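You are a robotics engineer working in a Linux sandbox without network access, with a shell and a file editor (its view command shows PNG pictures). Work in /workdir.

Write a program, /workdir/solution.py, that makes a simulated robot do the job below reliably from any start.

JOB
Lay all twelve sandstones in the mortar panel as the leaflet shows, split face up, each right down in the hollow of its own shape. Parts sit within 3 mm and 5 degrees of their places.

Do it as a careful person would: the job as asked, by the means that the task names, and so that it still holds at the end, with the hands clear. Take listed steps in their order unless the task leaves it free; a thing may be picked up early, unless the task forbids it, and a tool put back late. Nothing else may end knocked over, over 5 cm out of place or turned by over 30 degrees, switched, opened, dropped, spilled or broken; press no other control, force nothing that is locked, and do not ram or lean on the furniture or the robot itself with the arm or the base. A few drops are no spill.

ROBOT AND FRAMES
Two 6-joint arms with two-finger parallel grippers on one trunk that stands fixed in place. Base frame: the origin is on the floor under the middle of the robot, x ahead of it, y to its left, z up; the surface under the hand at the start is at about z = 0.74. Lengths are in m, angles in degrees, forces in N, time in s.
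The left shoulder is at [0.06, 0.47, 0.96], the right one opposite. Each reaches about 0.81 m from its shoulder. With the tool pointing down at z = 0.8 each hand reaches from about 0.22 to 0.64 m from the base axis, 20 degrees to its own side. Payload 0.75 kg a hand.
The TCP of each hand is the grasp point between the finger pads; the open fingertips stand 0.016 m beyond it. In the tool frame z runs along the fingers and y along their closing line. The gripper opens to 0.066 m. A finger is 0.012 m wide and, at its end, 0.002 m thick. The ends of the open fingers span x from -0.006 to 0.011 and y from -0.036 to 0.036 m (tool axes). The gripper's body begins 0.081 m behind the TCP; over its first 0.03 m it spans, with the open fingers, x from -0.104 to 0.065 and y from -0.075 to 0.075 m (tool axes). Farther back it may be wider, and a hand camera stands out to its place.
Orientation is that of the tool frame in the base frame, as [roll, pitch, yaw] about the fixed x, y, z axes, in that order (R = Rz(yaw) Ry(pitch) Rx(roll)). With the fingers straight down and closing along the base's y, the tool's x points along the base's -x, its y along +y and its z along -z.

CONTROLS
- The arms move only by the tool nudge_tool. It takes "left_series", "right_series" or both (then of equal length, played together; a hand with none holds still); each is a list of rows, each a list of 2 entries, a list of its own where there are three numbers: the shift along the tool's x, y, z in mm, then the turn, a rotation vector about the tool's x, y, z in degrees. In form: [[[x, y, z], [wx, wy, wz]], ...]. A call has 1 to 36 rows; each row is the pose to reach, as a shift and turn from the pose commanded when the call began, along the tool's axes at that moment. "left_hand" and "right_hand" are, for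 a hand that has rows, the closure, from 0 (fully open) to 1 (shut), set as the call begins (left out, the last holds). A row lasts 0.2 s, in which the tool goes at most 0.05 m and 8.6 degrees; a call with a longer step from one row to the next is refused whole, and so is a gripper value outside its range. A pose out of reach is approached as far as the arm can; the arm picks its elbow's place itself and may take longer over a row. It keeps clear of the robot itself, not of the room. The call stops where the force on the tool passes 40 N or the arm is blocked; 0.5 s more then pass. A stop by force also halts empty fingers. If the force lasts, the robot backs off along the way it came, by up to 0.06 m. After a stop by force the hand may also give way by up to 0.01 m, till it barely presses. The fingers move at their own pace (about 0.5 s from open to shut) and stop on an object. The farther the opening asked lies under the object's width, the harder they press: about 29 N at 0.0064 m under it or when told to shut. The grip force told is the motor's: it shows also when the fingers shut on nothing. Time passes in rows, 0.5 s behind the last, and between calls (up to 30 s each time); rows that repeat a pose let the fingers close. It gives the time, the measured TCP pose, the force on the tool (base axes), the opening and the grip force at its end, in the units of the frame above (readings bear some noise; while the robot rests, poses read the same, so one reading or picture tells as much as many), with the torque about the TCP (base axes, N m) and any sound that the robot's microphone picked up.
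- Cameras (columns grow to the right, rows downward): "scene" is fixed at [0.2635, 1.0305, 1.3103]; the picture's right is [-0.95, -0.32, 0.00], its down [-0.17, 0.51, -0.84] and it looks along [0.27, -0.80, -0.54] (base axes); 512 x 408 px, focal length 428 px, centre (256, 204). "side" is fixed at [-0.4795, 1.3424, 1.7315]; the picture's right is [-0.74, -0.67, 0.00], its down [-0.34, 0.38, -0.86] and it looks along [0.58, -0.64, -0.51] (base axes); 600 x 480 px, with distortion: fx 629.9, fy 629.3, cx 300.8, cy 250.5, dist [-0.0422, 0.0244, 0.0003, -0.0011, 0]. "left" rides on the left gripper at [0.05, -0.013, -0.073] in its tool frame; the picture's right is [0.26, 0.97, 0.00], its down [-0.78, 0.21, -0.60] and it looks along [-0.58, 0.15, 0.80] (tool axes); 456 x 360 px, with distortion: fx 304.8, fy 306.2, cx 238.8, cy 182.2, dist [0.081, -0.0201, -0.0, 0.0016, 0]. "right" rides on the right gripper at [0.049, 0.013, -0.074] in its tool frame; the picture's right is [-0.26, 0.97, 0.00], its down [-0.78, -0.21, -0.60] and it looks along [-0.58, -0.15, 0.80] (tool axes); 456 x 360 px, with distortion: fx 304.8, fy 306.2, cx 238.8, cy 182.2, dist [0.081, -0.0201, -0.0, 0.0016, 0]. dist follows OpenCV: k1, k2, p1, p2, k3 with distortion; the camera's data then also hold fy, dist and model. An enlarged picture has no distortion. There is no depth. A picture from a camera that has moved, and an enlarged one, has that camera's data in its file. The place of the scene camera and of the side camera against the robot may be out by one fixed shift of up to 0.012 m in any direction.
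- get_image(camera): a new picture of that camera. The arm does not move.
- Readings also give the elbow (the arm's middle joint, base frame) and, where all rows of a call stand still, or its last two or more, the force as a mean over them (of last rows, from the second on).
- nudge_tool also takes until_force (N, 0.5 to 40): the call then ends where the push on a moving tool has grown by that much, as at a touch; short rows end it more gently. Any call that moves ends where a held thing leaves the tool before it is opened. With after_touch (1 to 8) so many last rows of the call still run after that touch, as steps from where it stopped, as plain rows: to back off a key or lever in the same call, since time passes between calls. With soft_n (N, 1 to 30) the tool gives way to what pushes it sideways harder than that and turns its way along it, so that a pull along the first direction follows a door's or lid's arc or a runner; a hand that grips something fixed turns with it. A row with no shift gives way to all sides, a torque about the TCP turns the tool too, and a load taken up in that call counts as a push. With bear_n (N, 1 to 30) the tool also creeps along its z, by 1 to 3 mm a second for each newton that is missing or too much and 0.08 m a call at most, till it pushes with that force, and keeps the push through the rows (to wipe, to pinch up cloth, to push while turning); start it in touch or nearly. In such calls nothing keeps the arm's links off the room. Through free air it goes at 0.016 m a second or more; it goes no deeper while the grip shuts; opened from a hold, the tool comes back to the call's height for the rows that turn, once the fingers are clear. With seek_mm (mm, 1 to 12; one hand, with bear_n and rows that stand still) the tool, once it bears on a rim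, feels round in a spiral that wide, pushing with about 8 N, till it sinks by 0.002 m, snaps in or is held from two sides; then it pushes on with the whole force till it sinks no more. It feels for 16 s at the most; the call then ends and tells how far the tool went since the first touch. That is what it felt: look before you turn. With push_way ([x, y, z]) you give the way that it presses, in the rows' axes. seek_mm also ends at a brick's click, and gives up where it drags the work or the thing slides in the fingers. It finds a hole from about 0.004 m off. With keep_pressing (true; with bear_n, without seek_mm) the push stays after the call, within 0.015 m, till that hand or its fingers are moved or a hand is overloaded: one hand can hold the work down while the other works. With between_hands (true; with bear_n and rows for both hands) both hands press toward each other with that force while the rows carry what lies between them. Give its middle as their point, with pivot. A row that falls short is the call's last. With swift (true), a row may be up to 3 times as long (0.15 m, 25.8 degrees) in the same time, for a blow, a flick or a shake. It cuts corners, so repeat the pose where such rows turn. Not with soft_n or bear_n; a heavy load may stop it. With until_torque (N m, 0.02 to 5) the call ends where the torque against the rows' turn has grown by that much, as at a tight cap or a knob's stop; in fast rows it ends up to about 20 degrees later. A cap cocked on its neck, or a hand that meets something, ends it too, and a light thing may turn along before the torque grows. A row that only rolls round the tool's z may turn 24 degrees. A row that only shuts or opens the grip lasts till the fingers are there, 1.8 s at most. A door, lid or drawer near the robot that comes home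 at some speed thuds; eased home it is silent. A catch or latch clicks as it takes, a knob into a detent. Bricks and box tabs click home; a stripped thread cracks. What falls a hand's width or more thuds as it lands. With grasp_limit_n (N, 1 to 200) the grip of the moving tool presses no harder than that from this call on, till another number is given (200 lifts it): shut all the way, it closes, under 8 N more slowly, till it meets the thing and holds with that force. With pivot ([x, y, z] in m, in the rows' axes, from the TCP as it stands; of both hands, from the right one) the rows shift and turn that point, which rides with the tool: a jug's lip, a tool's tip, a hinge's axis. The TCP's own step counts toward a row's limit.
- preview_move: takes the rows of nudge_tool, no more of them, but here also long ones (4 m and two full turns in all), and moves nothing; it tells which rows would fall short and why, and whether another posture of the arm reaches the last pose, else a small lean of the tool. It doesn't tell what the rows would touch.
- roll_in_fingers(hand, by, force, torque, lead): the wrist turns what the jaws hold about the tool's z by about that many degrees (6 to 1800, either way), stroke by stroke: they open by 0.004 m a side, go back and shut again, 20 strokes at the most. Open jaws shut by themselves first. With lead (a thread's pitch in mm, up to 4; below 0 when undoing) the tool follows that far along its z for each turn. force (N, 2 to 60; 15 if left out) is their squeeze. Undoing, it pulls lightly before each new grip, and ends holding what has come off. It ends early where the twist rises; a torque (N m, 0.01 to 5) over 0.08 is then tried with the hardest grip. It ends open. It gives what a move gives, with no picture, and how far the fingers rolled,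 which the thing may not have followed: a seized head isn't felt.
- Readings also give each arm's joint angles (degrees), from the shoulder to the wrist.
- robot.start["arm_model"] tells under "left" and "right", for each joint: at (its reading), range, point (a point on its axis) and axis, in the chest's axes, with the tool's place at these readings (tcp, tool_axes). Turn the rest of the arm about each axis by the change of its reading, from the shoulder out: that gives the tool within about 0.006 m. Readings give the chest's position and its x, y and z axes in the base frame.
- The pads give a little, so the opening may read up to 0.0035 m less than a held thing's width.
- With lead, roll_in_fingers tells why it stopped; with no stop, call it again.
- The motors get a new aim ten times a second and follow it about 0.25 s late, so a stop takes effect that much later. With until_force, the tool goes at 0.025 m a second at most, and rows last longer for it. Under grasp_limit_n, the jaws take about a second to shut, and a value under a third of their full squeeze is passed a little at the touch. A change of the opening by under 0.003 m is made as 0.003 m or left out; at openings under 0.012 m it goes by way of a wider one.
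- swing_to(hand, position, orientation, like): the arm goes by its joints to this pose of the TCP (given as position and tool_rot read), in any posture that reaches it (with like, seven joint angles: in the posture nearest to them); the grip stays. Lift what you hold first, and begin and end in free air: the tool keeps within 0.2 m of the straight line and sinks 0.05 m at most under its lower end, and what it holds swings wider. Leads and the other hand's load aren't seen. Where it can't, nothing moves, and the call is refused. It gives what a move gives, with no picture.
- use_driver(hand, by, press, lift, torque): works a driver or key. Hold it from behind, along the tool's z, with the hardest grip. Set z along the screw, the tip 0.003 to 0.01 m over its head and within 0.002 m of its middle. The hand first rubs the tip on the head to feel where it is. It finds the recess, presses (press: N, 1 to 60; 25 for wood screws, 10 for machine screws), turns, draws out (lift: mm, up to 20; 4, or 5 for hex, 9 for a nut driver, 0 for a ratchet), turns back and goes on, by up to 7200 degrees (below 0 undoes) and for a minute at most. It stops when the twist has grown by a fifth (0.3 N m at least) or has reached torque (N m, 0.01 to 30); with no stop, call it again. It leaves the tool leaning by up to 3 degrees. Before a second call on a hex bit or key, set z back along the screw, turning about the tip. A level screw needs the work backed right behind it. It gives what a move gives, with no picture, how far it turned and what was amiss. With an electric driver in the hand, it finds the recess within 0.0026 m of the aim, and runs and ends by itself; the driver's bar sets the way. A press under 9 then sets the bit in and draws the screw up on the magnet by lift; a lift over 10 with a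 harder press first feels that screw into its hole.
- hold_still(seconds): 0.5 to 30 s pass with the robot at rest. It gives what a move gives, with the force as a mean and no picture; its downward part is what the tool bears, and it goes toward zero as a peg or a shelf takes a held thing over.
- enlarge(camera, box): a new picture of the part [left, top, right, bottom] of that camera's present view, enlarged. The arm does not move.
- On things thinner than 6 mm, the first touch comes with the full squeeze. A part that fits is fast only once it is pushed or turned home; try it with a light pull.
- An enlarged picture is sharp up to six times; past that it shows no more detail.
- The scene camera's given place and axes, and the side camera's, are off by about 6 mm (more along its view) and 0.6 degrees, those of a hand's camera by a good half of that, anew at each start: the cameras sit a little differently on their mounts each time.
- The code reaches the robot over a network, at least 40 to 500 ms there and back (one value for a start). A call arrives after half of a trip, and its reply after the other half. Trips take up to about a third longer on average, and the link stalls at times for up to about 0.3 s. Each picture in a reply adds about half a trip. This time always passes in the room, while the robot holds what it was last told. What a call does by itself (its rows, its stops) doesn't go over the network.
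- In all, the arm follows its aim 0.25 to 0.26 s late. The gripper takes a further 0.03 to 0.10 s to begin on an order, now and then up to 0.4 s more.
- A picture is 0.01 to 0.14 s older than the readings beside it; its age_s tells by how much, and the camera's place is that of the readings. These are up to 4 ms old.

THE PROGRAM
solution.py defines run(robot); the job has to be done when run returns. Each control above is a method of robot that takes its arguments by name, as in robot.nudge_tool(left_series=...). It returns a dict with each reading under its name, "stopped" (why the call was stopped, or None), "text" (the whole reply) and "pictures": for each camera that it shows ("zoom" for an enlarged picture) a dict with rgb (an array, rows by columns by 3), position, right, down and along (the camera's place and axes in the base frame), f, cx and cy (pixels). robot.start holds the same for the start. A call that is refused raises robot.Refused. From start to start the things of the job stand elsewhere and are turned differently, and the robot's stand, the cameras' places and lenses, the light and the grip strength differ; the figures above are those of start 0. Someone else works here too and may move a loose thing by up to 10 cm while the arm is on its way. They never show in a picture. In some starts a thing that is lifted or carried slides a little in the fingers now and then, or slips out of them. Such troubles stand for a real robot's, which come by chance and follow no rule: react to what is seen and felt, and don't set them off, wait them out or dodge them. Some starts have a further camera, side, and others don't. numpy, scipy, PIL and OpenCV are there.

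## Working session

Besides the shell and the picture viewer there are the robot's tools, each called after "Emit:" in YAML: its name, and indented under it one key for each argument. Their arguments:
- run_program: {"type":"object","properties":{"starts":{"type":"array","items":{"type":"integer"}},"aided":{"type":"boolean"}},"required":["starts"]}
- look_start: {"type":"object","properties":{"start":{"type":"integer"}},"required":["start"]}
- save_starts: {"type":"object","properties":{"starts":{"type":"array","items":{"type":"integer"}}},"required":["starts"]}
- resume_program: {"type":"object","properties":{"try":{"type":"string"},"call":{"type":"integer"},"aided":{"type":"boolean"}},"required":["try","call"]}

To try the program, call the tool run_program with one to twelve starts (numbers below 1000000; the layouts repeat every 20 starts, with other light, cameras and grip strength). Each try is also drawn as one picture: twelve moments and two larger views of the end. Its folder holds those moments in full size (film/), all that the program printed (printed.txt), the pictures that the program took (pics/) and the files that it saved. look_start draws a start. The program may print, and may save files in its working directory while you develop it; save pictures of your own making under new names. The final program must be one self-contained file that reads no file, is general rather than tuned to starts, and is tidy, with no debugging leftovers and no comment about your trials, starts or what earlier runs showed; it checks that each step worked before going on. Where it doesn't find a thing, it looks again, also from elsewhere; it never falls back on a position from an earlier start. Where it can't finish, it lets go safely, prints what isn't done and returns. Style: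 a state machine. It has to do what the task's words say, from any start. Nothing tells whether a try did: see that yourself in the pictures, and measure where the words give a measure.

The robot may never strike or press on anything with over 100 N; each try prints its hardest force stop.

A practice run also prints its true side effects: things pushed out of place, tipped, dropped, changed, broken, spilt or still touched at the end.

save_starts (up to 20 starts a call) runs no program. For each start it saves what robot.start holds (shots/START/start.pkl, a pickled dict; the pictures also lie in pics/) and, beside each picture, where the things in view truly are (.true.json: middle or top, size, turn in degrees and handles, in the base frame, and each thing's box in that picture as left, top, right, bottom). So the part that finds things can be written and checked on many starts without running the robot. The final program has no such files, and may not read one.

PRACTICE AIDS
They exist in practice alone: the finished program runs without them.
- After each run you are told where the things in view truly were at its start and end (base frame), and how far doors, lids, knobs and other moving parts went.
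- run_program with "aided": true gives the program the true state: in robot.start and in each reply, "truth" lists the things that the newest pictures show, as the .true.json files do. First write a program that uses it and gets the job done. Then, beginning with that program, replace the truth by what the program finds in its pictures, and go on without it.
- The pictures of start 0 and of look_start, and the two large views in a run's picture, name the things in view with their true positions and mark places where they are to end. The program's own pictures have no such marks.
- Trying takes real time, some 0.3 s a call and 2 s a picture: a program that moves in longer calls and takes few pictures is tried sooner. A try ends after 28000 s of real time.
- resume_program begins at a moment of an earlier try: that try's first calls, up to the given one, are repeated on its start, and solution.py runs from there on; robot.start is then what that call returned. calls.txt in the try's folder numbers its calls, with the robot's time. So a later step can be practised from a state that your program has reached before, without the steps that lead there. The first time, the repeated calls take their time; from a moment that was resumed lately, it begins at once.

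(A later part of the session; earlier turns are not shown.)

```bash
cd /workdir; cat src/e_table.py; cat src/d_arm.py
```

```text
# ---------------------------------------------------------------------------------------------
# What is on the table
# ---------------------------------------------------------------------------------------------

BOARD_Z = TABLE_Z + BOARD_HEIGHT
TRAVEL_Z, CARRY_Z = 0.83, 0.808    # lowest point of the hand on its way, empty and with a stone
WORK_CORNER, WORK_SIZE, WORK_CELL = np.array([0.2, -0.45]), np.array([0.6, 1.25]), 0.005
MAP_SHAPE = tuple(np.rint(WORK_SIZE[::-1] / WORK_CELL).astype(int))
BOARD_HUE, WOOD_HUE = (-0.25, 0.06), (0.17, 0.33)    # log of red over green and of green over blue


def on_map(cells, points):
    """What a map of the work area holds under each of the points."""
    indices = np.rint((points[:, :2] - WORK_CORNER) / WORK_CELL).astype(int)
    columns, rows = np.clip(indices, 0, np.array(MAP_SHAPE[::-1]) - 1).T
    return cells[rows, columns]


def well_inside(area):
    """The cells of an area of the map that are 15 mm from its edge or more."""
    return WORK_CELL * cv2.distanceTransform(np.pad(np.uint8(area), 1), cv2.DIST_L2, 5)[1:-1, 1:-1] > 0.015


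def distance_map(body, T):
    """How far each cell of the map is from a body, seen from above."""
    x, y = np.meshgrid(*(corner + WORK_CELL * np.arange(cells) for corner, cells in zip(WORK_CORNER, MAP_SHAPE[::-1])))
    middle = np.full_like(x, apply(T, body.corners)[:, 2].mean())
    return body.distance(T, np.stack([x, y, middle], -1).reshape(-1, 3)).reshape(MAP_SHAPE)


class Table:
    """Where the panel, the stones and the leaflet were last seen, and maps of what lies under them."""

    def __init__(self):
        self.panel, self.loose, self.laid = None, {}, []
        self.leaflet = 0.7, 0.0, np.inf    # x of its foot, y of its middle and half its width
        self.bare = None                   # where the table top bears nothing but the panel and stones
        self.ground = np.full(MAP_SHAPE, BOARD_Z)

    def stones(self, without=None):
        """Stones with their poses."""
        stones = [*self.loose.items(), *((stone, self.panel @ stone.seat) for stone in self.laid)]
        return [(stone, T) for stone, T in stones if stone is not without]

    def bodies(self, without=None):
        return [] if self.panel is None else [(PANEL, self.panel), *self.stones(without)]

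    def room_to_surroundings(self, points):
        """Distance from the robot's stand and from the leaflet, which leans behind the panel."""
        x, y, z = points.T
        foot, middle, half = self.leaflet
        return min(np.maximum(x - 0.2, z - 0.845).min(),
                   np.maximum(foot + 0.5 * (z - TABLE_Z) - x, abs(y - middle) - half).min())

    def room(self, points, without=None):
        """How far the nearest of the points is from anything that they should not touch."""
        middle, spread = points.mean(0), norm(np.ptp(points, axis=0))
        gaps = [body.distance(T, points).min() - 0.001 * (body is not PANEL) for body, T in self.bodies(without)
                if body is PANEL or norm(T[:3, 3] - middle) < spread + 0.07]
        seen_low = max(TABLE_Z - self.loose[without][2, 3], 0.0) if without in self.loose else 0.0
        height = (points[:, 2] + seen_low - on_map(self.ground, points)).min()
        return min(height, self.room_to_surroundings(points), *gaps)

    def fits_hand(self, T, opening, without=None):
        """Whether the hand, opened so far, touches nothing at this pose."""
        return (self.room(apply(T, np.concatenate(both_fingers(FINGER, opening))), without) > 0.001
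                and self.room(apply(T, HAND_BODY), without) > 0.008)

    def lying(self, T):
        """The pose of a stone that has come to lie flat at this place."""
        return levelled(T, on_map(self.ground, T[None, :3, 3])[0])

    def could_lie_at(self, point):
        """Whether the middle of a loose stone's underside could be at this point."""
        x, y, z = abs(apply(inv(self.panel), point) - [0.0, 0.0, -PANEL_HEIGHT])
        in_frame = z < PANEL_HEIGHT - 0.006 and -0.025 < max([x, y] - PANEL_OUTLINE[2]) < 0.01
        in_stone = any(norm(apply(self.panel, stone.seat[:3, 3]) - point) < 0.022 for stone in self.laid)
        return self.room_to_surroundings(point[None]) > -0.02 and not in_frame and not in_stone

    def note(self, stone, T):
        """A loose stone has been seen at pose T, so no other lies there."""
        self.loose = {other: U for other, U in self.loose.items() if norm(U[:3, 3] - T[:3, 3]) > 0.03}
        self.loose[stone] = levelled(T) if tilt_of(T) < 3.5 else T

    def is_seated(self, stone, T):
        """Whether a stone at pose T is right down in its hollow."""
        error = inv(self.panel @ stone.seat) @ T
        moved = apply(error, stone.top) - stone.top
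        return moved[:, 2].max() < 0.004 and norm(moved[:, :2].mean(0)) < 0.003 and abs(yaw_of(error)) < 4.5

    def strays(self):
        """The loose stones that lie on the panel, but not in their own hollows."""
        return [stone for stone, T in self.loose.items()
                if over_panel(self.panel, T[:3, 3]) and not self.is_seated(stone, T)]

    def draw_maps(self, views):
        """Tell by their hues where the bare wood, the green boards and the white leaflet are."""
        maps = [view.from_above(WORK_CORNER, WORK_SIZE, TABLE_Z, WORK_CELL) for view in views]
        known = np.array([known for _, known in maps])

        def hues_like(hue):
            return np.array([-np.diff(view.against_grey(image, hue)) for (image, _), view in zip(maps, views)])

        def coloured(hue, tolerance, share, among=known):
            votes = (among & (norm(hues_like(hue) - hue, axis=-1) < tolerance)).sum(0)
            return cv2.medianBlur(np.uint8(votes > share * known.sum(0)), 3)

        paper = coloured((0.0, 0.0), 0.1, 0.5)
        wood = coloured(np.median(hues_like(WOOD_HUE)[known], axis=0), 0.15, 0.6) * (1 - paper)
        green = coloured(BOARD_HUE, 0.15, 0.3, known & [image.max(-1) < GLARE for image, _ in maps])
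        self.bare = cv2.morphologyEx(wood, cv2.MORPH_CLOSE, np.ones((5, 5), np.uint8)) > 0
        self.ground[:] = TABLE_Z
        for patch in cv2.findContours(green, cv2.RETR_EXTERNAL, cv2.CHAIN_APPROX_SIMPLE)[0]:
            cv2.fillConvexPoly(self.ground, np.int32(np.rint(cv2.boxPoints(cv2.minAreaRect(patch)))), BOARD_Z)
        white = np.argwhere(paper)[:, ::-1] * WORK_CELL + WORK_CORNER
        x, y = white[(white[:, 0] > 0.68) & (abs(white[:, 1] - self.panel[1, 3]) < 0.32)].T
        self.leaflet = 0.7, self.panel[1, 3], 0.3
        if len(x) > 200:
            foot = np.percentile(x, 2)
            right, left = np.percentile(y[x < foot + 0.04], (1, 99))
            self.leaflet = foot - 0.008, (right + left) / 2, max(0.425 - (left - right) / 2, 0.215)

    def complete_maps(self):
        """There is bare table under and behind the panel and the stones, unless a board lies there."""
        for body, T in self.bodies():
            self.bare |= distance_map(body, T) < 0.03
        self.bare &= self.ground == TABLE_Z

    def free_spots(self, stone):
        """Places (x, y, z, yaw) where this stone could lie, well clear of the next to be laid.

        The boards count only if it is known where all the other stones are.
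        """
        free = well_inside(self.bare)
        if len(self.stones(without=stone)) == len(STONES) - 1:
            free |= well_inside(self.ground > TABLE_Z)
        first = next(other for other in STONES if other not in self.laid)
        for body, T in self.bodies(without=stone):
            free &= distance_map(body, T) > (0.14 if body is first else 0.028)
        points = at_height(lattice(WORK_CORNER, WORK_CORNER + WORK_SIZE, 0.025), 0.0)
        footprint = np.r_[stone.face, stone.rim(6)]
        return [(*point[:2], height, yaw) for yaw in range(0, 360, 30)
                for point, height in zip(points, on_map(self.ground, points))
                if on_map(free, point[None])[0] and on_map(free, point + footprint @ rot(Z, yaw).T).all()]


def viewpoint(arm, table, point, distance, unlike, stale):
    """A pose from which an arm's camera sees a point well.

    It looks from another side than the pose unlike, and keeps away from the stale poses.
    """
    options = []
    for yaw in range(-180, 180, 20):
        for pitch in (-48, -38, -28, -18, -8, 2, 12, 22):
            for far in (1.0, 1.25, 1.5):
                T = arm.pose_to_see(point, yaw, pitch, far * distance)
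                cost = arm.strain(T) + min(((pitch + 12) / 18) ** 2, 1.2 if pitch < 0 else 9.0) + 5.0 * (far - 1.0)
                if cost < np.inf and T[2, 3] > TRAVEL_Z:
                    cost += abs(arm.joints_for(T) - arm.q).max() / 150
                    cost += sum(1.0 for U in stale if norm(U - T) < 0.6)
                    if unlike is not None:
                        cost += 5.0 * max(0.0, unlike[:2, 0] @ T[:2, 0])
                    options.append((cost, T))
    options.sort(key=lambda option: option[0])
    return next((T for _, T in options if table.room(apply(T, HAND_BODY)) > 0.03), None)


# ---------------------------------------------------------------------------------------------
# The arms
# ---------------------------------------------------------------------------------------------

SAG = np.array([0.0, 0.136, 0.135, 0.6, 0.5, 0.0])         # degrees that a joint yields per N m
FRICTION = np.array([0.25, 0.8, 0.52, 0.1, 0.1, 0.35])     # degrees by which it trails its aim
FAST, CARRY, SLOW, CREEP = 0.035, 0.018, 0.005, 0.002      # tool travel per row
LEAST_ROOM = np.array([3.0, 0.7, 8.0, 3.0, 3.0, 3.0])     # degrees to a joint's limit in any plan
AMPLE_ROOM = np.array([10.0, 8.0, 22.0, 50.0, 20.0, 15.0])
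HIGHEST_AIM = np.array([174.9, 69.9, 177.9, 174.9, 125.9, 174.9])
FULL_VIEW = (0, 0, 456, 360)


class Interrupted(Exception):
    """A move ended before its last row."""


class Caught(Exception):
    """A finger is held fast."""


class Arm:
    """One arm with its gripper and camera.

    The joints read a constant offset from where they are, and come to rest short of their aim
    by sag and friction.  Poses given to and by this class are true ones; it aims past the goal.
    """

    def __init__(self, robot, side):
        self.robot, self.side = robot, side
        self.offsets, self.mount_error, self.tips = np.zeros(6), np.eye(4), shift(*FINGERTIPS)
        self.trim = {-1: np.zeros(6), 1: np.zeros(6)}
        self.load, self.aim, self.grey = 0.0, None, None
        self.home = hand_pose((0.33, SHOULDER[side][1], 0.98))
        self.read(robot.start)
        self.mount = inv(self.told) @ View(robot.start["pictures"][side]).told

    def read(self, reply):
        side = self.side
        self.q = np.delete(reply[side + "_joint angles"], 2) * JOINT_SIGNS[side]
        axes = Rotation.from_euler("xyz", reply[side + "_tool_rot"], degrees=True).as_matrix()
        self.told = pose(axes, reply[side + "_position"])
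        self.opening, self.force = reply[side + "_opening"], np.array(reply[side + "_contact_force"])
        self.reply = reply

    @property
    def hand(self):
        side, q = self.side, self.q
        return forward(side, q + self.offsets) @ inv(forward(side, q)) @ self.told @ self.tips

    def hand_at(self, q):
        return forward(self.side, q + self.offsets) @ self.tips

    def joints_for(self, T):
        """Joint readings at which the hand has this pose; None if there are none."""
        q = inverse(self.side, T @ inv(self.tips))
        return None if q is None else q - self.offsets

    def strain(self, *poses, slack=False):
        """0 if the arm takes these poses with ease, more near its limits, infinite beyond."""
        worst = 0.0
        for T in poses:
            q = self.joints_for(T)
            if not within_limits(q, 0.0 if slack else LEAST_ROOM):
                return np.inf
            room = np.minimum(q - JOINT_LOW, JOINT_HIGH - q)
            worst = max(worst, 3.0 * (np.maximum(1.0 - room / AMPLE_ROOM, 0.0) ** 2).sum())
        return worst

    def swing(self, T):
        """Go to a pose in free air; this also tells where the motors' aim is."""
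        q = self.joints_for(T)
        aim = q - SAG * gravity_torque(self.side, q, self.load)
        target = forward(self.side, aim)
        angles = Rotation.from_matrix(target[:3, :3]).as_euler("xyz", degrees=True)
        like = np.insert(aim * JOINT_SIGNS[self.side], 2, 0.0)
        self.read(self.robot.swing_to(hand=self.side, position=target[:3, 3].tolist(),
                                      orientation=angles.tolist(), like=like.tolist()))
        self.aim = aim

    def send(self, aims, **options):
        """Play these aims for the joints, one a row."""
        poses = [forward(self.side, q) for q in (self.aim, *aims)]
        rows = []
        for a, b in zip(poses, poses[1:]):
            step = pose_twist(inv(a) @ b)
            parts = int(max(norm(step[:3]) / 0.145, norm(step[3:]) / 0.048)) + 1
            rows += [a @ twist_pose(step * (k + 1) / parts) for k in range(parts)]
        for first in range(0, len(rows), 36):
            origin = rows[first - 1] if first else poses[0]
            steps = [pose_twist(inv(origin) @ T) for T in rows[first:first + 36]]
            series = [[(1000 * s[3:]).tolist(), np.degrees(s[:3]).tolist()] for s in steps]
            self.read(self.robot.nudge_tool(**{self.side + "_series": series}, **options))
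            short = [key for key in self.reply if "out of reach" in key]
            if self.reply["stopped"] or short:
                note('   reply', self.reply['text'][:600].replace('\n', ' | '), 'aims', aims[-1], 'q', self.q) #dbg
                self.aim = self.q.copy()
                raise Interrupted(self.reply["stopped"] or short[0])
        self.aim = aims[-1]

    def follow(self, path, least=0.1):
        """Lead the joints along a path; returns the way that each of them turned last."""
        at, aim, aims, heading = self.q.copy(), self.aim.copy(), [], np.zeros(6)
        for q in path:
            moving = abs(q - at) > least
            heading[moving], at[moving] = np.sign(q - at)[moving], q[moving]
            trim = np.where(heading > 0, self.trim[1], self.trim[-1])
            lag = SAG * gravity_torque(self.side, q, self.load) - heading * FRICTION + trim
            aim = np.where(moving, np.minimum(q - lag, HIGHEST_AIM), aim)
            aims.append(aim)
        self.send(aims + aims[-1:])
        return heading

    def way_to(self, T, shares, bow=0.0):
        goal = self.joints_for(T)
        if not within_limits(goal, -1.5):
            note('   goal', goal, T[:3, 3] * 1000) #dbg
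            raise Interrupted("out of reach")
        return joint_path(self.side, self.q, goal, shares, bow)

    def go(self, T, pace=FAST, bow=0.0, learn=False):
        """Move to a pose, easing in and out; with learn, note by how much each joint missed."""
        rough = [forward(self.side, q) for q in self.way_to(T, np.linspace(0.0, 1.0, 21), bow)]
        steps = np.array([pose_twist(inv(a) @ b) for a, b in zip(rough, rough[1:])])
        length = np.maximum(norm(steps[:, 3:], axis=1), 0.2 * norm(steps[:, :3], axis=1)).sum()
        s = np.linspace(0.0, 1.0, int(1.3 * length / pace) + 4)[1:]
        path = self.way_to(T, s - 0.7 * np.sin(2 * np.pi * s) / (2 * np.pi), bow)
        heading = self.follow(path)
        if learn:
            for way, trim in self.trim.items():
                trim += np.where(heading == way, np.clip(0.5 * (self.q - path[-1]), -0.2, 0.2), 0.0)
                np.clip(trim, -0.8, 0.8, out=trim)

    def is_at(self, T, tolerance):
        """Whether the hand is within tolerance of a pose; it may be twice as far off in height."""
        hand = self.hand
        return (norm((hand[:3, 3] - T[:3, 3]) * [1.0, 1.0, 0.45]) < tolerance
                and np.degrees(norm(pose_twist(inv(hand) @ T)[:3])) < 750.0 * tolerance)

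    def is_held_under(self, T):
        """Whether something keeps the hand from rising to a pose."""
        return self.hand[2, 3] < T[2, 3] - 0.007 and self.force[2] < -9.0

    def settle(self, T, tolerance=0.0011, tries=5):
        """Move to a pose in free air and correct until the hand is there."""
        for _ in range(tries):
            if self.is_at(T, tolerance):
                break
            self.go(T, SLOW, learn=True)

    def lift_clear(self, height):
        """After a stop: raise the hand by its shoulder joint, and find the motors' aim again."""
        rise = max(height - self.hand[2, 3], 0.0)
        if self.strain(raised(self.hand, rise), slack=True) < np.inf:
            self.go(raised(self.hand, rise), CARRY)
        else:
            self.follow([self.q - [0.0, 100.0 * rise * share, 0.0, 0.0, 0.0, 0.0] for share in (0.25, 0.5, 0.75, 1.0)])
        self.swing(self.hand_at(np.clip(self.q, JOINT_LOW, JOINT_HIGH)))

    def grip(self, opening, rows=4):
        closure = float(np.clip(1.0 - opening / FULL_OPENING, 0.0, 1.0))
        self.send([self.aim] * rows, **{self.side + "_hand": closure})

    def camera_at(self, q, told):
        """True pose of the camera, from the joint readings and the pose that was told for it."""
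        return forward(self.side, q + self.offsets) @ self.mount_error @ inv(forward(self.side, q)) @ told

    def look(self):
        view = View(self.robot.enlarge(camera=self.side, box=list(FULL_VIEW))["pictures"]["zoom"])
        view.arm, view.q, view.opening = self, self.q, self.opening
        self.place_view(view)
        return view

    def place_view(self, view, margin=0.0015):
        """Give a view the true poses of its camera and the hand, and blank out the fingers."""
        view.camera, view.grey = self.camera_at(view.q, view.told), self.grey
        view.hand = view.camera @ inv(self.mount) @ inv(self.mount_error) @ self.tips
        view.clear[:] = 1
        for part in both_fingers(FINGER, view.opening):
            hull = cv2.convexHull(np.int32(np.clip(view.project(apply(view.hand, part)), -9999, 9999)))
            cv2.fillConvexPoly(view.clear, hull, 0)
            cv2.polylines(view.clear, [hull], True, 0, int(2 * margin * view.f / 0.09) + 1)

    def find_fingers(self, views):
        """Locate the fingertips in some of this camera's views; whether that worked."""
        in_hand = [copy.copy(view) for view in views]
        for view in in_hand:
            view.camera, view.clear = self.mount_error @ self.mount, np.ones_like(view.clear)
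        fit = Fit(OpenFingers(), in_hand, shift(*FINGERTIPS), weights(0.2, 0.006), (0.008, 0.005, 0.003, 0.0015))
        self.tips = shift(*fit.pose[:3, 3])
        return fit.support > 0.4

    def find_grey(self, sightings):
        """Take the colour of the mortar ribs as this camera's neutral grey; if they glare, that of the hollows."""
        def colour_at(points):
            return np.median(np.concatenate([view.colours(apply(fit.pose, points)) for view, fit in sightings]), 0)

        self.grey = colour_at(np.concatenate([at_height(inset(stone.hollow, -HALF_RIB), 0.0) for stone in STONES]))
        if self.grey.max() > GLARE:
            floors = np.concatenate([apply(stone.seat, stone.face[:8] - stone.height * Z) for stone in STONES])
            self.grey = colour_at(floors) - HOLLOW_COLOUR

    def pose_to_see(self, point, yaw, pitch, distance):
        """A tool pose from which the camera sees the point clear of the open fingers."""
        T = hand_pose((0.0, 0.0, 0.0), yaw, pitch)
        sight = self.mount[:3, 3] - FINGERTIPS + distance * unit(self.mount[:3, :3] @ [0.0, -0.1, 1.0])
        T[:3, 3] = point - T[:3, :3] @ sight
        return T


OFFSET_SPREAD = np.array([0.8, 0.8, 0.8, 2.0, 2.0, 3.5])
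MOUNT_SPREAD = np.array([0.005, 0.005, 0.005, 0.004, 0.004, 0.004])


def calibrate(arms, sightings, panel):
    """Fit the joint offsets, the camera mounts and the panel's place to views of the panel.

    sightings: pairs of a view and the panel's Fit in it.  Returns the panel's pose and those
    sightings that agree with the result.
    """
    floor = inv(weights(0.1, 0.0006))
    seen = [(view, inv(view.camera) @ fit.pose,
             np.linalg.cholesky(inv(inv(fit.info + weights(10.0, 0.1)) + floor)).T) for view, fit in sightings]

    def adopt(x):
        for arm, values in zip(arms, x[3:].reshape(-1, 12)):
            arm.offsets, arm.mount_error = values[:6] * OFFSET_SPREAD, twist_pose(values[6:] * MOUNT_SPREAD)
        return panel @ flat(0.02 * x[0], 0.02 * x[1], 0.0, 2.0 * x[2])

    def errors(x):
        to_panel = inv(adopt(x))
        return np.reshape([scale @ pose_twist(to_panel @ view.arm.camera_at(view.q, view.told) @ relative)
                           for view, relative, scale in seen], (-1, 6))

    x, sightings = np.zeros(3 + 12 * len(arms)), list(sightings)
    while seen:
        x = least_squares(lambda x: np.r_[errors(x).ravel(), x], x, loss="soft_l1", f_scale=2.0, max_nfev=30).x
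        misfit = norm(errors(x), axis=1) / np.sqrt(6)
        note('   misfit', misfit) #dbg
        if misfit.max() < 2.0:
            break
        del seen[misfit.argmax()], sightings[misfit.argmax()]
    return adopt(x), sightings


def calibration_poses(arm, panel, count):
    """Poses high over the panel that differ as much as possible in every joint."""
    random = np.random.default_rng(0)
    poses, joints = [], []
    for _ in range(4000):
        T = arm.pose_to_see(panel[:3, 3] + [*random.uniform(-0.05, 0.05, 2), 0.0], random.uniform(-180, 180),
                            random.uniform(-30, 25), random.uniform(0.22, 0.48))
        q = arm.joints_for(T)
        if 0.865 < T[2, 3] < 1.04 and 0.28 < T[0, 3] < 0.58 and within_limits(q, 6.0) and q[2] < 125 and q[4] > 25:
            poses.append(T)
            joints.append(q / [15.0, 20.0, 25.0, 25.0, 25.0, 60.0])
    if not poses:
        return []
    joints = np.array(joints)
    chosen = [int(norm(joints - joints.mean(0), axis=1).argmin())]
    while len(chosen) < min(count, len(poses)):
        chosen.append(int(norm(joints[:, None] - joints[chosen], axis=2).min(1).argmax()))
    return [poses[k] for k in chosen[:1] + sorted(chosen[1:], key=lambda k: joints[k, 5])]
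```

```bash
cd /workdir; sed -n 1,340p src/g_job.py
```

```text
# ---------------------------------------------------------------------------------------------
# The job
# ---------------------------------------------------------------------------------------------

PATIENCE = 120        # states that may be spent on one stone
HOVER = 0.032         # height of a stone over its seat while it is aligned
FEEL = np.array([[0, 0], [0, 0], [2, 0], [-2, 0], [0, 2], [0, -2], [4, 0], [-4, 0]]) / 1000   # tried at a rim
ROCKING = (0, 8, -8, 14, -14, 20, -20)    # turns about the closing line, tried when a finger is held fast


def survey_points(sweep):
    """Points to look at for each arm, in a zigzag over the work area; each sweep is a little offset."""
    x, y = [(0.0, 0.0), (0.03, 0.1), (-0.04, 0.05), (0.04, -0.05)][sweep % 4]
    points = [np.array([ahead + x, aside + y, RIB_Z]) for k, aside in enumerate(np.arange(-0.3, 0.71, 0.2))
              for ahead in (0.38, 0.6)[::1 if k % 2 else -1]]
    return {"left": [p for p in points if p[1] > 0.02], "right": [p for p in points if p[1] <= 0.02]}


class Job:
    """The state machine.  Each state is a method that does one step and returns the next state."""

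    def __init__(self, robot):
        self.robot, self.table = robot, Table()
        self.arms = [Arm(robot, side) for side in ("left", "right")]
        self.arm = self.arms[0]       # the arm that is out; the other waits at its home
        self.stone = None             # the stone whose turn it is
        self.hold = None              # its pose in the hand, while it is held
        self.lost_at = None           # where it was when it went missing
        self.goal = None              # pose of the hand at which it sits in its hollow
        self.panel_home, self.panel_in_doubt, self.hollow_in_doubt = None, False, False
        self.clues = []               # fits of things that may be stones and weren't seen from near
        self.examined = []            # places seen from near, each with the hand's pose then
        self.taking = None            # the arm, grip and opening that have been planned
        self.shove = None             # the push that has been planned
        self.in_the_way = []          # a stone to be put aside before the work goes on
        self.failed_grips, self.pushes, self.abandoned, self.confirmed = [], [], [], []
        self.count = collections.Counter()

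    def run(self):
        state = self.start
        while state is not None:
            note('--', state.__name__, STONES.index(self.stone) if self.stone else '', self.arm.side, 't=%.0f' % self.arm.reply['t']) #dbg
            snapshot(self, state) #dbg
            if self.tally("states") > PATIENCE and state not in (self.set_down, self.recover):
                state = self.abandon
            try:
                state = state()
            except (Interrupted, self.robot.Refused) as trouble:
                note('!! trouble', repr(trouble)) #dbg
                state = self.recover if self.tally("troubles") < 12 else None
            except Caught:
                print("A finger has caught in the panel and does not come free.")
                state = None
        self.report()

    def tally(self, what):
        """Count one more of something for the present stone."""
        self.count[what, self.stone] += 1
        return self.count[what, self.stone]

    def report(self):
        missing = [stone.name for stone in STONES if stone not in self.table.laid]
        print("Not laid: " + ", ".join(missing) if missing else "All twelve stones are laid.")

    # -- moving and looking ---------------------------------------------------------------------

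    def extent(self):
        """Points of the hand and of what it holds, in the hand's frame."""
        held = [] if self.hold is None else [apply(self.hold, self.stone.corners)]
        return np.concatenate([HAND_BODY, *both_fingers(FINGER, self.arm.opening), *held])

    def travel(self, T):
        """Rise to a safe height, cross over and come down to a pose of the hand."""
        arm, extent = self.arm, self.extent()
        floor, pace = (TRAVEL_Z, FAST) if self.hold is None else (CARRY_Z, CARRY)
        rise, fall = (max(floor - apply(U, extent)[:, 2].min(), 0.0) for U in (arm.hand, T))
        if rise > 0.005:
            arm.go(raised(arm.hand, rise), CARRY)

        def trespass(bow):
            way = arm.way_to(raised(T, fall), np.linspace(0.0, 1.0, 21), bow)[2:-2]
            swept = np.concatenate([apply(arm.hand_at(q), extent) for q in way])
            return max(-self.table.room_to_surroundings(swept), floor - 0.014 - swept[:, 2].min(), 0.0)

        if trespass(0.0): note('   bow', [trespass(b) * 1000 for b in (0.0, 0.04, 0.08, 0.14)]) #dbg
        arm.go(raised(T, fall), pace, min((0.0, 0.04, 0.08, 0.14), key=trespass))
        if fall > 0.002:
            arm.go(T, CARRY)

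    def use(self, arm):
        """Make this the arm that is out."""
        if arm is not self.arm:
            self.travel(self.arm.home)
            self.arm = arm
        return arm

    def nearest_arm(self, point):
        return min(self.arms, key=lambda arm: norm(SHOULDER[arm.side] - point))

    def views_of(self, points, distance, stale=()):
        """A view of each point by the arm that is out, each from another side than the last."""
        views, T = [], None
        for point in points:
            T = viewpoint(self.arm, self.table, point, distance, T, stale)
            if T is not None:
                self.travel(T)
                views.append(self.arm.look())
        return views

    def panel_in(self, view):
        """The panel's pose as a near view shows it; None if the panel isn't where it was."""
        hidden_by = self.table.stones() + ([] if self.hold is None else [(self.stone, view.hand @ self.hold)])
        hold = weights((0.3, 0.3, 0.7), (0.003, 0.003, 0.001))
        fit = Fit(PANEL, [view], self.table.panel, hold, (0.006, 0.004, 0.002), hidden_by)
        note('   panel %.2f %.2f %d' % (fit.support, fit.weakest, fit.seen), mm(inv(self.table.panel) @ fit.pose)); shot('panel', fit) #dbg
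        if fit.seen < 20:
            return fit.pose if fit.weakest > 0.6 else self.table.panel
        return fit.pose if fit.weakest > 0.35 else None

    def register(self, views):
        """Update the panel's pose from near views and make them agree with it; whether it was there."""
        poses = [self.panel_in(view) for view in views]
        if not poses or any(T is None for T in poses):
            return False
        mean = np.mean([pose_twist(inv(self.table.panel) @ T) for T in poses], axis=0)
        self.table.panel = levelled(self.table.panel @ twist_pose(mean), RIB_Z)
        for view, T in zip(views, poses):
            view.camera = self.table.panel @ inv(T) @ view.camera
        return True

    def take_stock(self, views, stones, centre, radius, heights, thorough=False):
        """Note where the views show any of these stones within a circle.

        A faint likeness to a stone that is known to lie far away counts only as a clue.
        """
        table = self.table

        def wanted_at(point):
            return norm(point[:2] - centre[:2]) < radius and table.could_lie_at(point)

        known = [(stone, T) for stone, T in table.loose.items() if stone in stones]
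        fixed = [(body, T) for body, T in table.bodies() if body not in table.loose]
        found, places = recognise(views, stones, known, wanted_at, heights, fixed, thorough)
        self.clues = [clue for clue in self.clues if not wanted_at(clue.pose[:3, 3])]
        if thorough:
            table.loose = {stone: T for stone, T in table.loose.items() if not wanted_at(T[:3, 3])}
        else:
            self.clues += [fit for fit in places if fit.merit > 0.35]
        for stone, fit in found.items():
            if fit.merit < 0.7 and norm(table.loose.get(stone, fit.pose)[:3, 3] - fit.pose[:3, 3]) > radius + 0.1:
                self.clues += [] if fit in self.clues else [fit]
                note('   ignored', STONES.index(stone), '%.2f' % fit.merit, fit.pose[:3, 3] * 1000) #dbg
                continue
            table.note(stone, fit.pose)
            note('   found', STONES.index(stone), '%.2f' % fit.merit, fit.pose[:3, 3] * 1000, 'yaw %.0f tilt %.0f' % (yaw_of(fit.pose), tilt_of(fit.pose))); thorough and shot('found', fit) #dbg

    def examine(self, point):
        """Look at a place from near, and note what stone lies there."""
        stale = [T for place, T in self.examined if norm(place - point) < 0.03]
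        views = self.views_of([point + 0.015 * Z] * 2, 0.19, stale)
        self.examined += [(point, view.hand) for view in views]
        if over_panel(self.table.panel, point, 0.02):
            self.register(views)
        stones = [stone for stone in STONES if stone not in self.table.laid]
        self.take_stock(views, stones, point, 0.04, [max(point[2], TABLE_Z) + 0.025], thorough=True)

    def holding(self):
        return self.hold is not None and self.arm.opening > 0.02

    def measure_hold(self, view, guesses=()):
        """Find the held stone's pose in the hand; whether the view showed it."""
        fit = fit_held(self.stone, view, [self.hold, *guesses])
        change = inv(view.hand @ self.hold) @ fit.pose
        note('   hold %.2f %.2f %d col %.1f' % (fit.support, fit.weakest, fit.seen, face_error(self.stone, [view], fit.pose)), mm(change), 'open %.1f' % (1000 * (self.arm.opening - self.stone.width))); shot('hold', fit) #dbg
        if fit.support < 0.4:
            return False
        self.hold = self.hold @ twist_pose(pose_twist(change) * (1.0 if self.stone.moved_by(change) > 0.003 else 0.5))
        return True

    def let_go(self, opening):
        """Open the fingers so far, note the stone where it then lies and draw the hand out."""
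        arm = self.arm
        self.table.note(self.stone, arm.hand @ self.hold)
        self.hold, arm.load = None, 0.0
        arm.grip(opening)
        self.back_out()

    def back_out(self):
        start = self.arm.hand
        for distance in (0.013, 0.025):
            self.draw_out(start, distance)
        self.arm.grip(FULL_OPENING)

    def draw_out(self, start, distance):
        """Lift the hand so far from a pose.  A fingertip that has caught on a rib is rocked free."""
        arm = self.arm
        for angle in ROCKING:
            T = shift(*distance * way_out(start)) @ start @ turn(Y, angle)
            if not angle or (arm.strain(T, slack=True) < np.inf and self.table.room(apply(T, HAND_BODY)) > 0.0):
                arm.go(T, SLOW)
                note('   out', angle, distance, '%.1f' % (1000 * (arm.hand - T)[2, 3]), arm.force, '%.1f' % (1000 * arm.opening)) #dbg
                if not arm.is_held_under(T):
                    return
        arm.go(start, SLOW)
        raise Caught

    # -- states: getting to know the table --------------------------------------------------------

    def start(self):
        for arm in self.arms:
            arm.swing(arm.home)
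        return self.find_panel

    def find_panel(self):
        """Find the panel roughly, with a hand's camera from high above."""
        laid = [(stone, stone.seat) for stone in self.table.laid]
        for y in (0.18, 0.35, 0.0, 0.52, -0.18):
            point = np.array([0.48, y, RIB_Z])
            self.use(self.nearest_arm(point))
            for view in self.views_of([point], 0.36):
                fit = search_panel(view, laid)
                note('   panel search', fit and (fit.support, fit.seen, fit.pose[:3, 3])) #dbg
                if fit is not None and fit.support > 0.5 and fit.seen > 100:
                    self.table.panel = levelled(fit.pose, RIB_Z)
                    return self.calibrate if self.panel_home is None else self.locate_panel
        return self.find_panel if self.tally("panel searches") < 3 else self.finish

    def calibrate(self):
        """View the panel in many postures to learn each arm's joint offsets and camera mount."""
        table, sightings = self.table, []
        for arm in reversed(self.arms):
            self.use(arm)
            for T in calibration_poses(arm, table.panel, 9):
                self.travel(T)
                view = arm.look()
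                fit = search_panel(view, near=table.panel)
                if fit is not None and fit.support > 0.45:
                    sightings.append((view, fit))
        table.panel, sightings = calibrate(self.arms, sightings, table.panel)
        for arm in self.arms:
            own = [(view, fit) for view, fit in sightings if view.arm is arm]
            if len(own) < 5 or not arm.find_fingers([view for view, _ in own]):
                return self.find_panel if self.tally("calibrations") < 3 else self.finish
            arm.find_grey(own)
            note('   ', arm.side, len(own), arm.tips[:3, 3] * 1000, arm.offsets, mm(arm.mount_error)) #dbg
        self.panel_home = table.panel
        note('   panel at', table.panel[:3, 3] * 1000, yaw_of(table.panel)) #dbg
        return self.survey

    def locate_panel(self):
        """Find the panel exactly after it has been moved."""
        table = self.table
        self.use(self.nearest_arm(table.panel[:3, 3]))
        laid = [(stone, stone.seat) for stone in table.laid]
        for view in self.views_of([table.panel[:3, 3]] * 2, 0.3):
            fit = search_panel(view, laid, near=table.panel)
            note('   panel search', fit and (fit.support, fit.weakest, fit.seen, mm(inv(table.panel) @ fit.pose))) #dbg
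            if fit is not None and fit.weakest > 0.45 and fit.seen > 60:
                table.panel, self.panel_in_doubt = levelled(fit.pose, RIB_Z), False
                return self.choose
        return self.find_panel

    def survey(self):
        """Look over the whole work area for the stones and for bare table."""
        points, views = survey_points(self.count["surveys"]), []
        self.count["surveys"] += 1
        for arm in sorted(self.arms, key=lambda arm: arm is not self.arm):
            self.use(arm)
            views += self.views_of(points[arm.side], 0.33)
        self.table.draw_maps(views)
        stones = [stone for stone in STONES if stone not in self.table.laid]
        self.take_stock(views, stones, WORK_CORNER + WORK_SIZE / 2, 0.75, [BOARD_Z + 0.023])
        self.table.complete_maps()
        shot_map(self.table) #dbg
        return self.choose

    def choose(self):
        """Take the next stone in the leaflet's order."""
        wanted = self.in_the_way + [stone for stone in STONES if stone not in self.abandoned]
        todo = [stone for stone in wanted if stone not in self.table.laid]
        if self.panel_in_doubt:
            return self.locate_panel
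        if self.hollow_in_doubt:
            return self.look_into_hollow
        if not todo:
            return self.second_round if self.abandoned and not self.count["rounds"] else self.check_all
        if self.stone is not todo[0]:
            self.stone, self.lost_at, self.failed_grips, self.pushes = todo[0], None, [], []
        return self.panel_move(todo) or (self.inspect if self.stone in self.table.loose else self.search)

    def panel_move(self, todo):
        """The state that shifts the panel, if that is called for before these stones are laid."""
        if self.table.strays():
            return None
        if any(lay_cost(self.arms, self.table, stone) > PULL_COST for stone in todo):
            return self.pull_panel if self.count["pulls"] < 3 else None
        drifted = self.count["pulls"] and norm(self.way_home()) > DRIFT_LIMIT
        return self.return_panel if drifted and self.count["returns"] < 3 else None

    def way_home(self):
        return self.panel_home[:3, 3] - self.table.panel[:3, 3]

    def pull_panel(self):
        """Draw the panel a little nearer, for hollows at the very end of the arms' reach."""
        table = self.table
        self.count["pulls"] += 1
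        hard = [stone for stone in STONES if stone not in table.laid and lay_cost(self.arms, table, stone) > 1.0]
        move = plan_pull(self.arms, table, hard, self.panel_home)
        return self.choose if move is None or norm(move) < 0.006 else self.shift_panel(move)

    def return_panel(self):
        """Take the panel back toward its first place, once those hollows are filled."""
        self.count["returns"] += 1
        return self.shift_panel(0.012 * unit(self.way_home()))

    def shift_panel(self, move):
        """Slide the panel along, with the shut fingers in a corner of a hollow."""
        table, hook = self.table, plan_hook(self.arms, self.table, unit(move))
        note('   pull', move * 1000, hook and hook[1][:3, 3] * 1000) #dbg
        if hook is None:
            return self.choose
        arm, hand, way = self.use(hook[0]), hook[1], unit(move)
        self.travel(raised(hand, 0.03))
        if self.panel_in(arm.look()) is None:
            return self.locate_panel
        arm.grip(0.0)
        arm.settle(raised(hand, 0.018), 0.002)
        arm.go(hand, SLOW)
        slope = 0.35 * way[:2] @ unit(hand[:2, 3] - SHOULDER[arm.side][:2])   # the arm rises as it pulls
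        distance, aim, gone, aside = norm(move) + 0.003, 0.006, 0.0, 0.0
        while gone < distance and aim - gone < 0.045 and abs(aside) < 0.008 and norm(arm.force) < 33.0:
            aim += 0.006 if distance - gone > 0.015 else 0.003
            arm.go(shift(*aim * way + slope * (aim - gone) * Z) @ hand, SLOW)
            gone, aside = [way, np.cross(Z, way)] @ (arm.hand[:3, 3] - hand[:3, 3])
            note('   pulled %.0f %.1f' % (aim * 1000, gone * 1000), (arm.hand[:3, 3] - hand[:3, 3]) * 1000, arm.reply[arm.side + '_contact_force']) #dbg
        arm.go(shift(*(gone - 0.005) * way) @ hand, SLOW)
        self.back_out()
        table.panel = shift(*max(gone - 0.004, 0.0) * way) @ table.panel
        return self.locate_panel
```

```bash
cd /workdir; sed -n 340,640p src/g_job.py
```

```text
    # -- states: finding and taking a stone -------------------------------------------------------

    def inspect(self):
        """Look from near at where the stone was last seen."""
        table, stone = self.table, self.stone
        point, plan = table.loose[stone][:3, 3], plan_pick(self.arms, table, stone, DETOUR_COST)
        self.use(plan[0] if plan else self.nearest_arm(point))
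        self.examine(point)
        if stone not in table.loose:
            self.lost_at, self.in_the_way = point, []
            return self.choose
        return self.check if table.is_seated(stone, table.loose[stone]) else self.plan

    def search(self):
        """Look for a missing stone: round its last place, at likely things, then everywhere."""
        table, stone = self.table, self.stone
        clues = best_first(clue for clue in self.clues
                           if norm(np.subtract(TINTS[clue.body.colour], TINTS[stone.colour])[:2]) < 0.1)
        clues.sort(key=lambda clue: (clue.body.colour != stone.colour, clue.merit > 0.75))
        if self.lost_at is not None:
            point, self.lost_at = self.lost_at, None
            self.use(self.nearest_arm(point))
            stones = [other for other in STONES if other not in table.laid and
                      (other not in table.loose or norm(table.loose[other][:3, 3] - point) < 0.18)]
            self.take_stock(self.views_of([point] * 3, 0.3), stones, point, 0.18, [BOARD_Z + 0.02, RIB_Z + 0.03])
        elif clues and self.tally("clues") % 6:
            self.clues.remove(clues[0])
            self.use(self.nearest_arm(clues[0].pose[:3, 3]))
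            self.examine(clues[0].pose[:3, 3])
            if stone in table.loose:
                return self.plan
        else:
            return self.survey if self.tally("surveys") < 4 else self.abandon
        return self.inspect if stone in table.loose else self.search

    def plan(self):
        """Choose a grip; if there is no good one, turn the stone or clear its surroundings first."""
        table, stone = self.table, self.stone
        point = table.loose[stone][:3, 3]
        if not over_panel(table.panel, point) and self.puts_aside(table.strays()):
            return self.choose
        detour_cost = DETOUR_COST * (1 + self.count["set down", stone])
        self.taking = plan_pick(self.arms, table, stone, detour_cost, self.failed_grips)
        cost = np.inf if self.taking is None else self.taking[1].cost
        if cost > PUSH_COST + 2.0 * len(self.pushes) and not over_panel(table.panel, point):
            self.shove = plan_push(self.nearest_arm(point), table, stone, self.pushes)
            if self.shove is not None:
                return self.push
        if cost > CLEAR_COST and self.puts_aside(neighbours(self.nearest_arm(point), table, stone)):
            return self.choose
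        if self.taking is None:
            return self.inspect if self.tally("out of reach") < 5 else self.abandon
        return self.pick

    def puts_aside(self, stones):
        """Have the first of these stones put aside before the present one is taken; whether that is to be."""
        if not stones or self.in_the_way or self.tally("clearings") > 3:
            return False
        self.in_the_way = stones[:1]
        return True

    def pick(self):
        """Take the stone, after a last look at it from between the open fingers."""
        table, stone = self.table, self.stone
        arm, grip, opening = self.use(self.taking[0]), *self.taking[1:]
        note('   grip', arm.side, desc(grip), 'cost %.1f' % grip.cost, 'lay' if grip in grips(stone, True) else 'fetch', opening, arm.joints_for(table.loose[stone] @ grip.hand)) #dbg
        place = table.loose[stone]
        back = shift(*(grip.depth + 0.012) * way_out(place @ grip.hand))
        self.travel(back @ place @ grip.hand)
        view = arm.look()
        fit = Fit(stone, [view], place, weights((1.0, 1.0, 3.0), (0.005, 0.005, 0.002)), (0.009, 0.005, 0.003, 0.002),
                  table.bodies(without=stone))
        note('   pre %.2f %.2f %d col %.1f' % (fit.support, fit.weakest, fit.seen, face_error(stone, [view], fit.pose)), mm(inv(place) @ fit.pose)); shot('pre', fit) #dbg
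        if not is_convincing(fit, [view]):
            self.failed_grips.append(grip)
            return self.inspect
        table.note(stone, fit.pose)
        place = table.loose[stone]
        hand = place @ grip.hand
        if arm.strain(hand, back @ hand, slack=True) == np.inf:
            return self.plan
        if opening < FULL_OPENING:
            arm.grip(opening)
        arm.settle(back @ hand, 0.0015)
        arm.go(hand, SLOW, learn=True)
        arm.settle(hand, 0.0018, tries=2)
        note('   down', mm(inv(place) @ arm.hand @ inv(grip.hand)), arm.reply[arm.side + '_contact_force']) #dbg
        if arm.hand[2, 3] - hand[2, 3] < 0.004:
            self.hold = inv(arm.hand) @ place
            arm.grip(0.0)
            note('   shut %.1f' % (1000 * (arm.opening - stone.width)), mm(inv(place) @ arm.hand @ inv(grip.hand))) #dbg
        if self.hold is None or not -0.005 < arm.opening - stone.width < 0.014:
            self.hold = None
            self.failed_grips.append(grip)
            arm.grip(opening)
            self.back_out()
            return self.inspect
        del table.loose[stone]
        arm.load = stone.mass
        self.failed_grips.append(grip)
        self.draw_out(hand, 0.03)
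        along, _, height = (inv(self.hold) @ inv(grip.hand))[:3, 3]
        askew, self.hold = self.hold, inv(shift(along, 0.0, height) @ grip.square)
        if not self.holding():
            return self.recover
        return self.carry if self.measure_hold(arm.look(), [askew]) else self.set_down

    def push(self):
        """Turn a stone that lies awkwardly, by pushing on its side with the shut fingers."""
        table, stone = self.table, self.stone
        course, end = self.shove
        arm = self.use(self.nearest_arm(table.loose[stone][:3, 3]))
        self.pushes.append(course[0])
        note('   push', course[0][:3, 3] * 1000, course[-1][:3, 3] * 1000, arm.joints_for(course[0]), 'to', end[:3, 3] * 1000, yaw_of(end)) #dbg
        self.travel(raised(course[0], 0.035))
        arm.grip(0.0)
        arm.settle(raised(course[0], 0.02), 0.002)
        arm.go(course[0], SLOW)
        note('   pushing', (arm.hand - course[0])[:3, 3] * 1000, arm.reply[arm.side + '_contact_force']) #dbg
        if arm.hand[2, 3] < course[0][2, 3] + 0.006:
            arm.follow([arm.joints_for(T) for T in course[1:]])
            note('   pushed', (arm.hand - course[-1])[:3, 3] * 1000, arm.reply[arm.side + '_contact_force']) #dbg
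            arm.go(shift(*(course[-2] - course[-1])[:3, 3]) @ arm.hand, SLOW)
            table.note(stone, end)
        arm.go(raised(arm.hand, 0.03), SLOW)
        arm.grip(FULL_OPENING)
        self.failed_grips = []
        return self.inspect

    # -- states: laying it ------------------------------------------------------------------------

    def carry(self):
        """Bring the stone over its hollow, if it can be laid as it is held."""
        cost, seat = plan_lay(self.arm, self.table, self.stone, self.hold, slack=True)
        note('   lay cost %.1f' % cost, mm(inv(self.hold) @ FINGERS_DOWN)) #dbg
        limit = lay_cost(self.arms, self.table, self.stone) + DETOUR_COST * (1 + self.count["set down", self.stone])
        if self.stone in self.in_the_way or not cost < limit:
            return self.set_down
        self.travel(raised(self.table.panel @ seat @ inv(self.hold), HOVER))
        return self.align

    def align(self):
        """Measure the held stone and the hollow in one picture, and aim accordingly."""
        arm, table, stone = self.arm, self.table, self.stone
        if not self.holding():
            return self.recover
        view = arm.look()
        if not self.measure_hold(view):
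            return self.set_down
        panel = self.panel_in(view)
        if panel is None and self.tally("panel doubts") % 4 == 1:
            self.panel_in_doubt = True
            return self.set_down
        cost, seat = plan_lay(arm, table, stone, self.hold, slack=True)
        if cost == np.inf:
            return self.set_down
        feel = FEEL[self.count["blocked", stone] % len(FEEL)]
        self.goal = levelled(table.panel if panel is None else panel) @ shift(*feel) @ seat @ inv(self.hold)
        if not arm.is_at(raised(self.goal, HOVER), 0.007):
            arm.go(raised(self.goal, HOVER), SLOW)
            return self.align
        return self.insert

    def insert(self):
        """Lower the stone gently into its hollow, and let go if it went right down."""
        arm, stone = self.arm, self.stone
        arm.settle(raised(self.goal, 0.018))
        note('   over', mm(inv(self.goal @ self.hold) @ arm.hand @ self.hold)) #dbg
        arm.go(raised(self.goal, -0.003), CREEP)
        note('   in', mm(inv(self.goal @ self.hold) @ arm.hand @ self.hold), arm.reply[arm.side + '_contact_force']) #dbg
        if not self.holding():
            return self.recover
        height = arm.hand[2, 3] - self.goal[2, 3]
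        if height > 0.0045:
            arm.go(raised(self.goal, HOVER), SLOW)
            self.hollow_in_doubt = height > HOLLOW_DEPTH + 0.006
            return self.align if self.tally("blocked") % len(FEEL) and not self.hollow_in_doubt else self.set_down
        self.let_go(stone.width + RELEASE_GAP)
        return self.check

    def look_into_hollow(self):
        """See what has stopped the stone above the ribs."""
        point = (self.table.panel @ self.stone.seat)[:3, 3]
        self.use(self.nearest_arm(point))
        self.examine(point)
        self.hollow_in_doubt = False
        return self.choose

    def set_down(self):
        """Put the stone on a free place, turned so that it can be taken for laying."""
        arm, table, stone = self.arm, self.table, self.stone
        if not self.holding():
            return self.recover
        self.tally("set down")
        for _ in range(3):
            place = plan_set_down(arm, self.arms, table, stone, self.hold, stone in self.in_the_way)
            note('   set down at', place is not None and (place[:3, 3], yaw_of(place), tilt_of(place))) #dbg
            if place is None:
                place = self.below()
                break
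            self.travel(raised(place @ inv(self.hold), 0.025))
            if not self.holding():
                return self.recover
            before = self.hold
            self.measure_hold(arm.look())
            if stone.moved_by(inv(before) @ self.hold) < 0.006:
                break
        arm.go(raised(place @ inv(self.hold), -0.003), SLOW)
        note('   put', mm(inv(place) @ arm.hand @ self.hold)) #dbg
        self.let_go(min(stone.width + 0.02, FULL_OPENING))
        table.note(stone, table.lying(table.loose[stone]))
        self.failed_grips, self.in_the_way = [], []
        return self.choose if self.count["set down", stone] % 4 else self.survey

    def below(self):
        """The held stone's pose once it has come straight down on whatever is under it."""
        place = self.arm.hand @ self.hold
        while self.table.room(apply(place, self.stone.corners)) > 0.001:
            place = raised(place, -0.002)
        return place

    def check(self):
        """See from two sides that the stone is right down in its hollow."""
        table, stone = self.table, self.stone
        views = self.views_of([apply(table.panel @ stone.seat, 0.02 * Z)] * 2, 0.18)
        if not self.register(views):
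            return self.locate_panel
        if not self.seen_seated(stone, views):
            return self.inspect if self.tally("doubts") < 6 else self.abandon
        del table.loose[stone]
        table.laid.append(stone)
        return self.choose

    def seen_seated(self, stone, views):
        seat = self.table.panel @ stone.seat
        fit = Fit(stone, views, seat, weights(4.0, 0.004), (0.006, 0.004, 0.002), self.table.bodies(without=stone))
        note('   seat', STONES.index(stone), '%.2f %.2f %d col %.1f' % (fit.support, fit.weakest, fit.seen, face_error(stone, views, fit.pose)), mm(inv(seat) @ fit.pose), 'top %.1f' % (1000 * (apply(inv(seat) @ fit.pose, stone.top)[:, 2].max() - stone.height))); shot('seat', fit) #dbg
        return is_convincing(fit, views) and self.table.is_seated(stone, fit.pose)

    # -- states: ending, and troubles ---------------------------------------------------------------

    def check_all(self):
        """Look over the finished panel; a stone that seems amiss is checked again from near."""
        table, self.stone = self.table, None
        self.use(self.nearest_arm(table.panel[:3, 3]))
        views = self.views_of(apply(table.panel, [[x, 0.0, 0.01] for x in (-0.09, -0.09, 0.09, 0.09)]), 0.25)
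        if not self.register(views):
            return self.locate_panel
        for stone in [stone for stone in table.laid if stone not in self.confirmed]:
            self.confirmed.append(stone)
            if not self.seen_seated(stone, showing(views, apply(table.panel @ stone.seat, stone.height * Z))):
                table.laid.remove(stone)
                table.note(stone, table.panel @ stone.seat)
        return self.finish if set(table.laid + self.abandoned) == set(STONES) else self.choose

    def recover(self):
        """After a stop or a lost stone: get the hand into free air and take up the work again."""
        arm, table = self.arm, self.table
        if arm.aim is None:
            return self.start
        if self.hold is not None:
            arm.grip(0.0)
            if not self.holding():
                print(f"The {self.stone.name} has slipped out of the fingers; looking for it.")
                point = (arm.hand @ self.hold)[:3, 3]
                note('!! lost the stone at', point) #dbg
                table.loose.pop(self.stone, None)
                self.hold, self.lost_at, arm.load = None, np.r_[point[:2], BOARD_Z], 0.0
        arm.lift_clear(TRAVEL_Z + 0.03)
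        if self.hold is not None:
            table.loose.pop(self.stone, None)
            return self.carry if self.measure_hold(arm.look()) else self.set_down
        arm.grip(FULL_OPENING)
        if self.panel_home is None:
            return self.find_panel
        return self.survey if table.bare is None else self.choose

    def abandon(self):
        """Leave a stone that can't be laid, and go on with the others."""
        if self.stone is None:
            return self.finish()
        if self.holding():
            self.set_down()
        self.abandoned.append(self.stone)
        self.stone, self.in_the_way, self.hollow_in_doubt = None, [], False
        return self.choose

    def second_round(self):
        """Try again those stones that were left, now that the others are out of the way."""
        self.abandoned, self.count = [], collections.Counter(rounds=1)
        return self.survey

    def finish(self):
        self.travel(self.arm.home)
        return None


def run(robot):
    robot = start_logging(robot) #dbg
    Job(robot).run()
```

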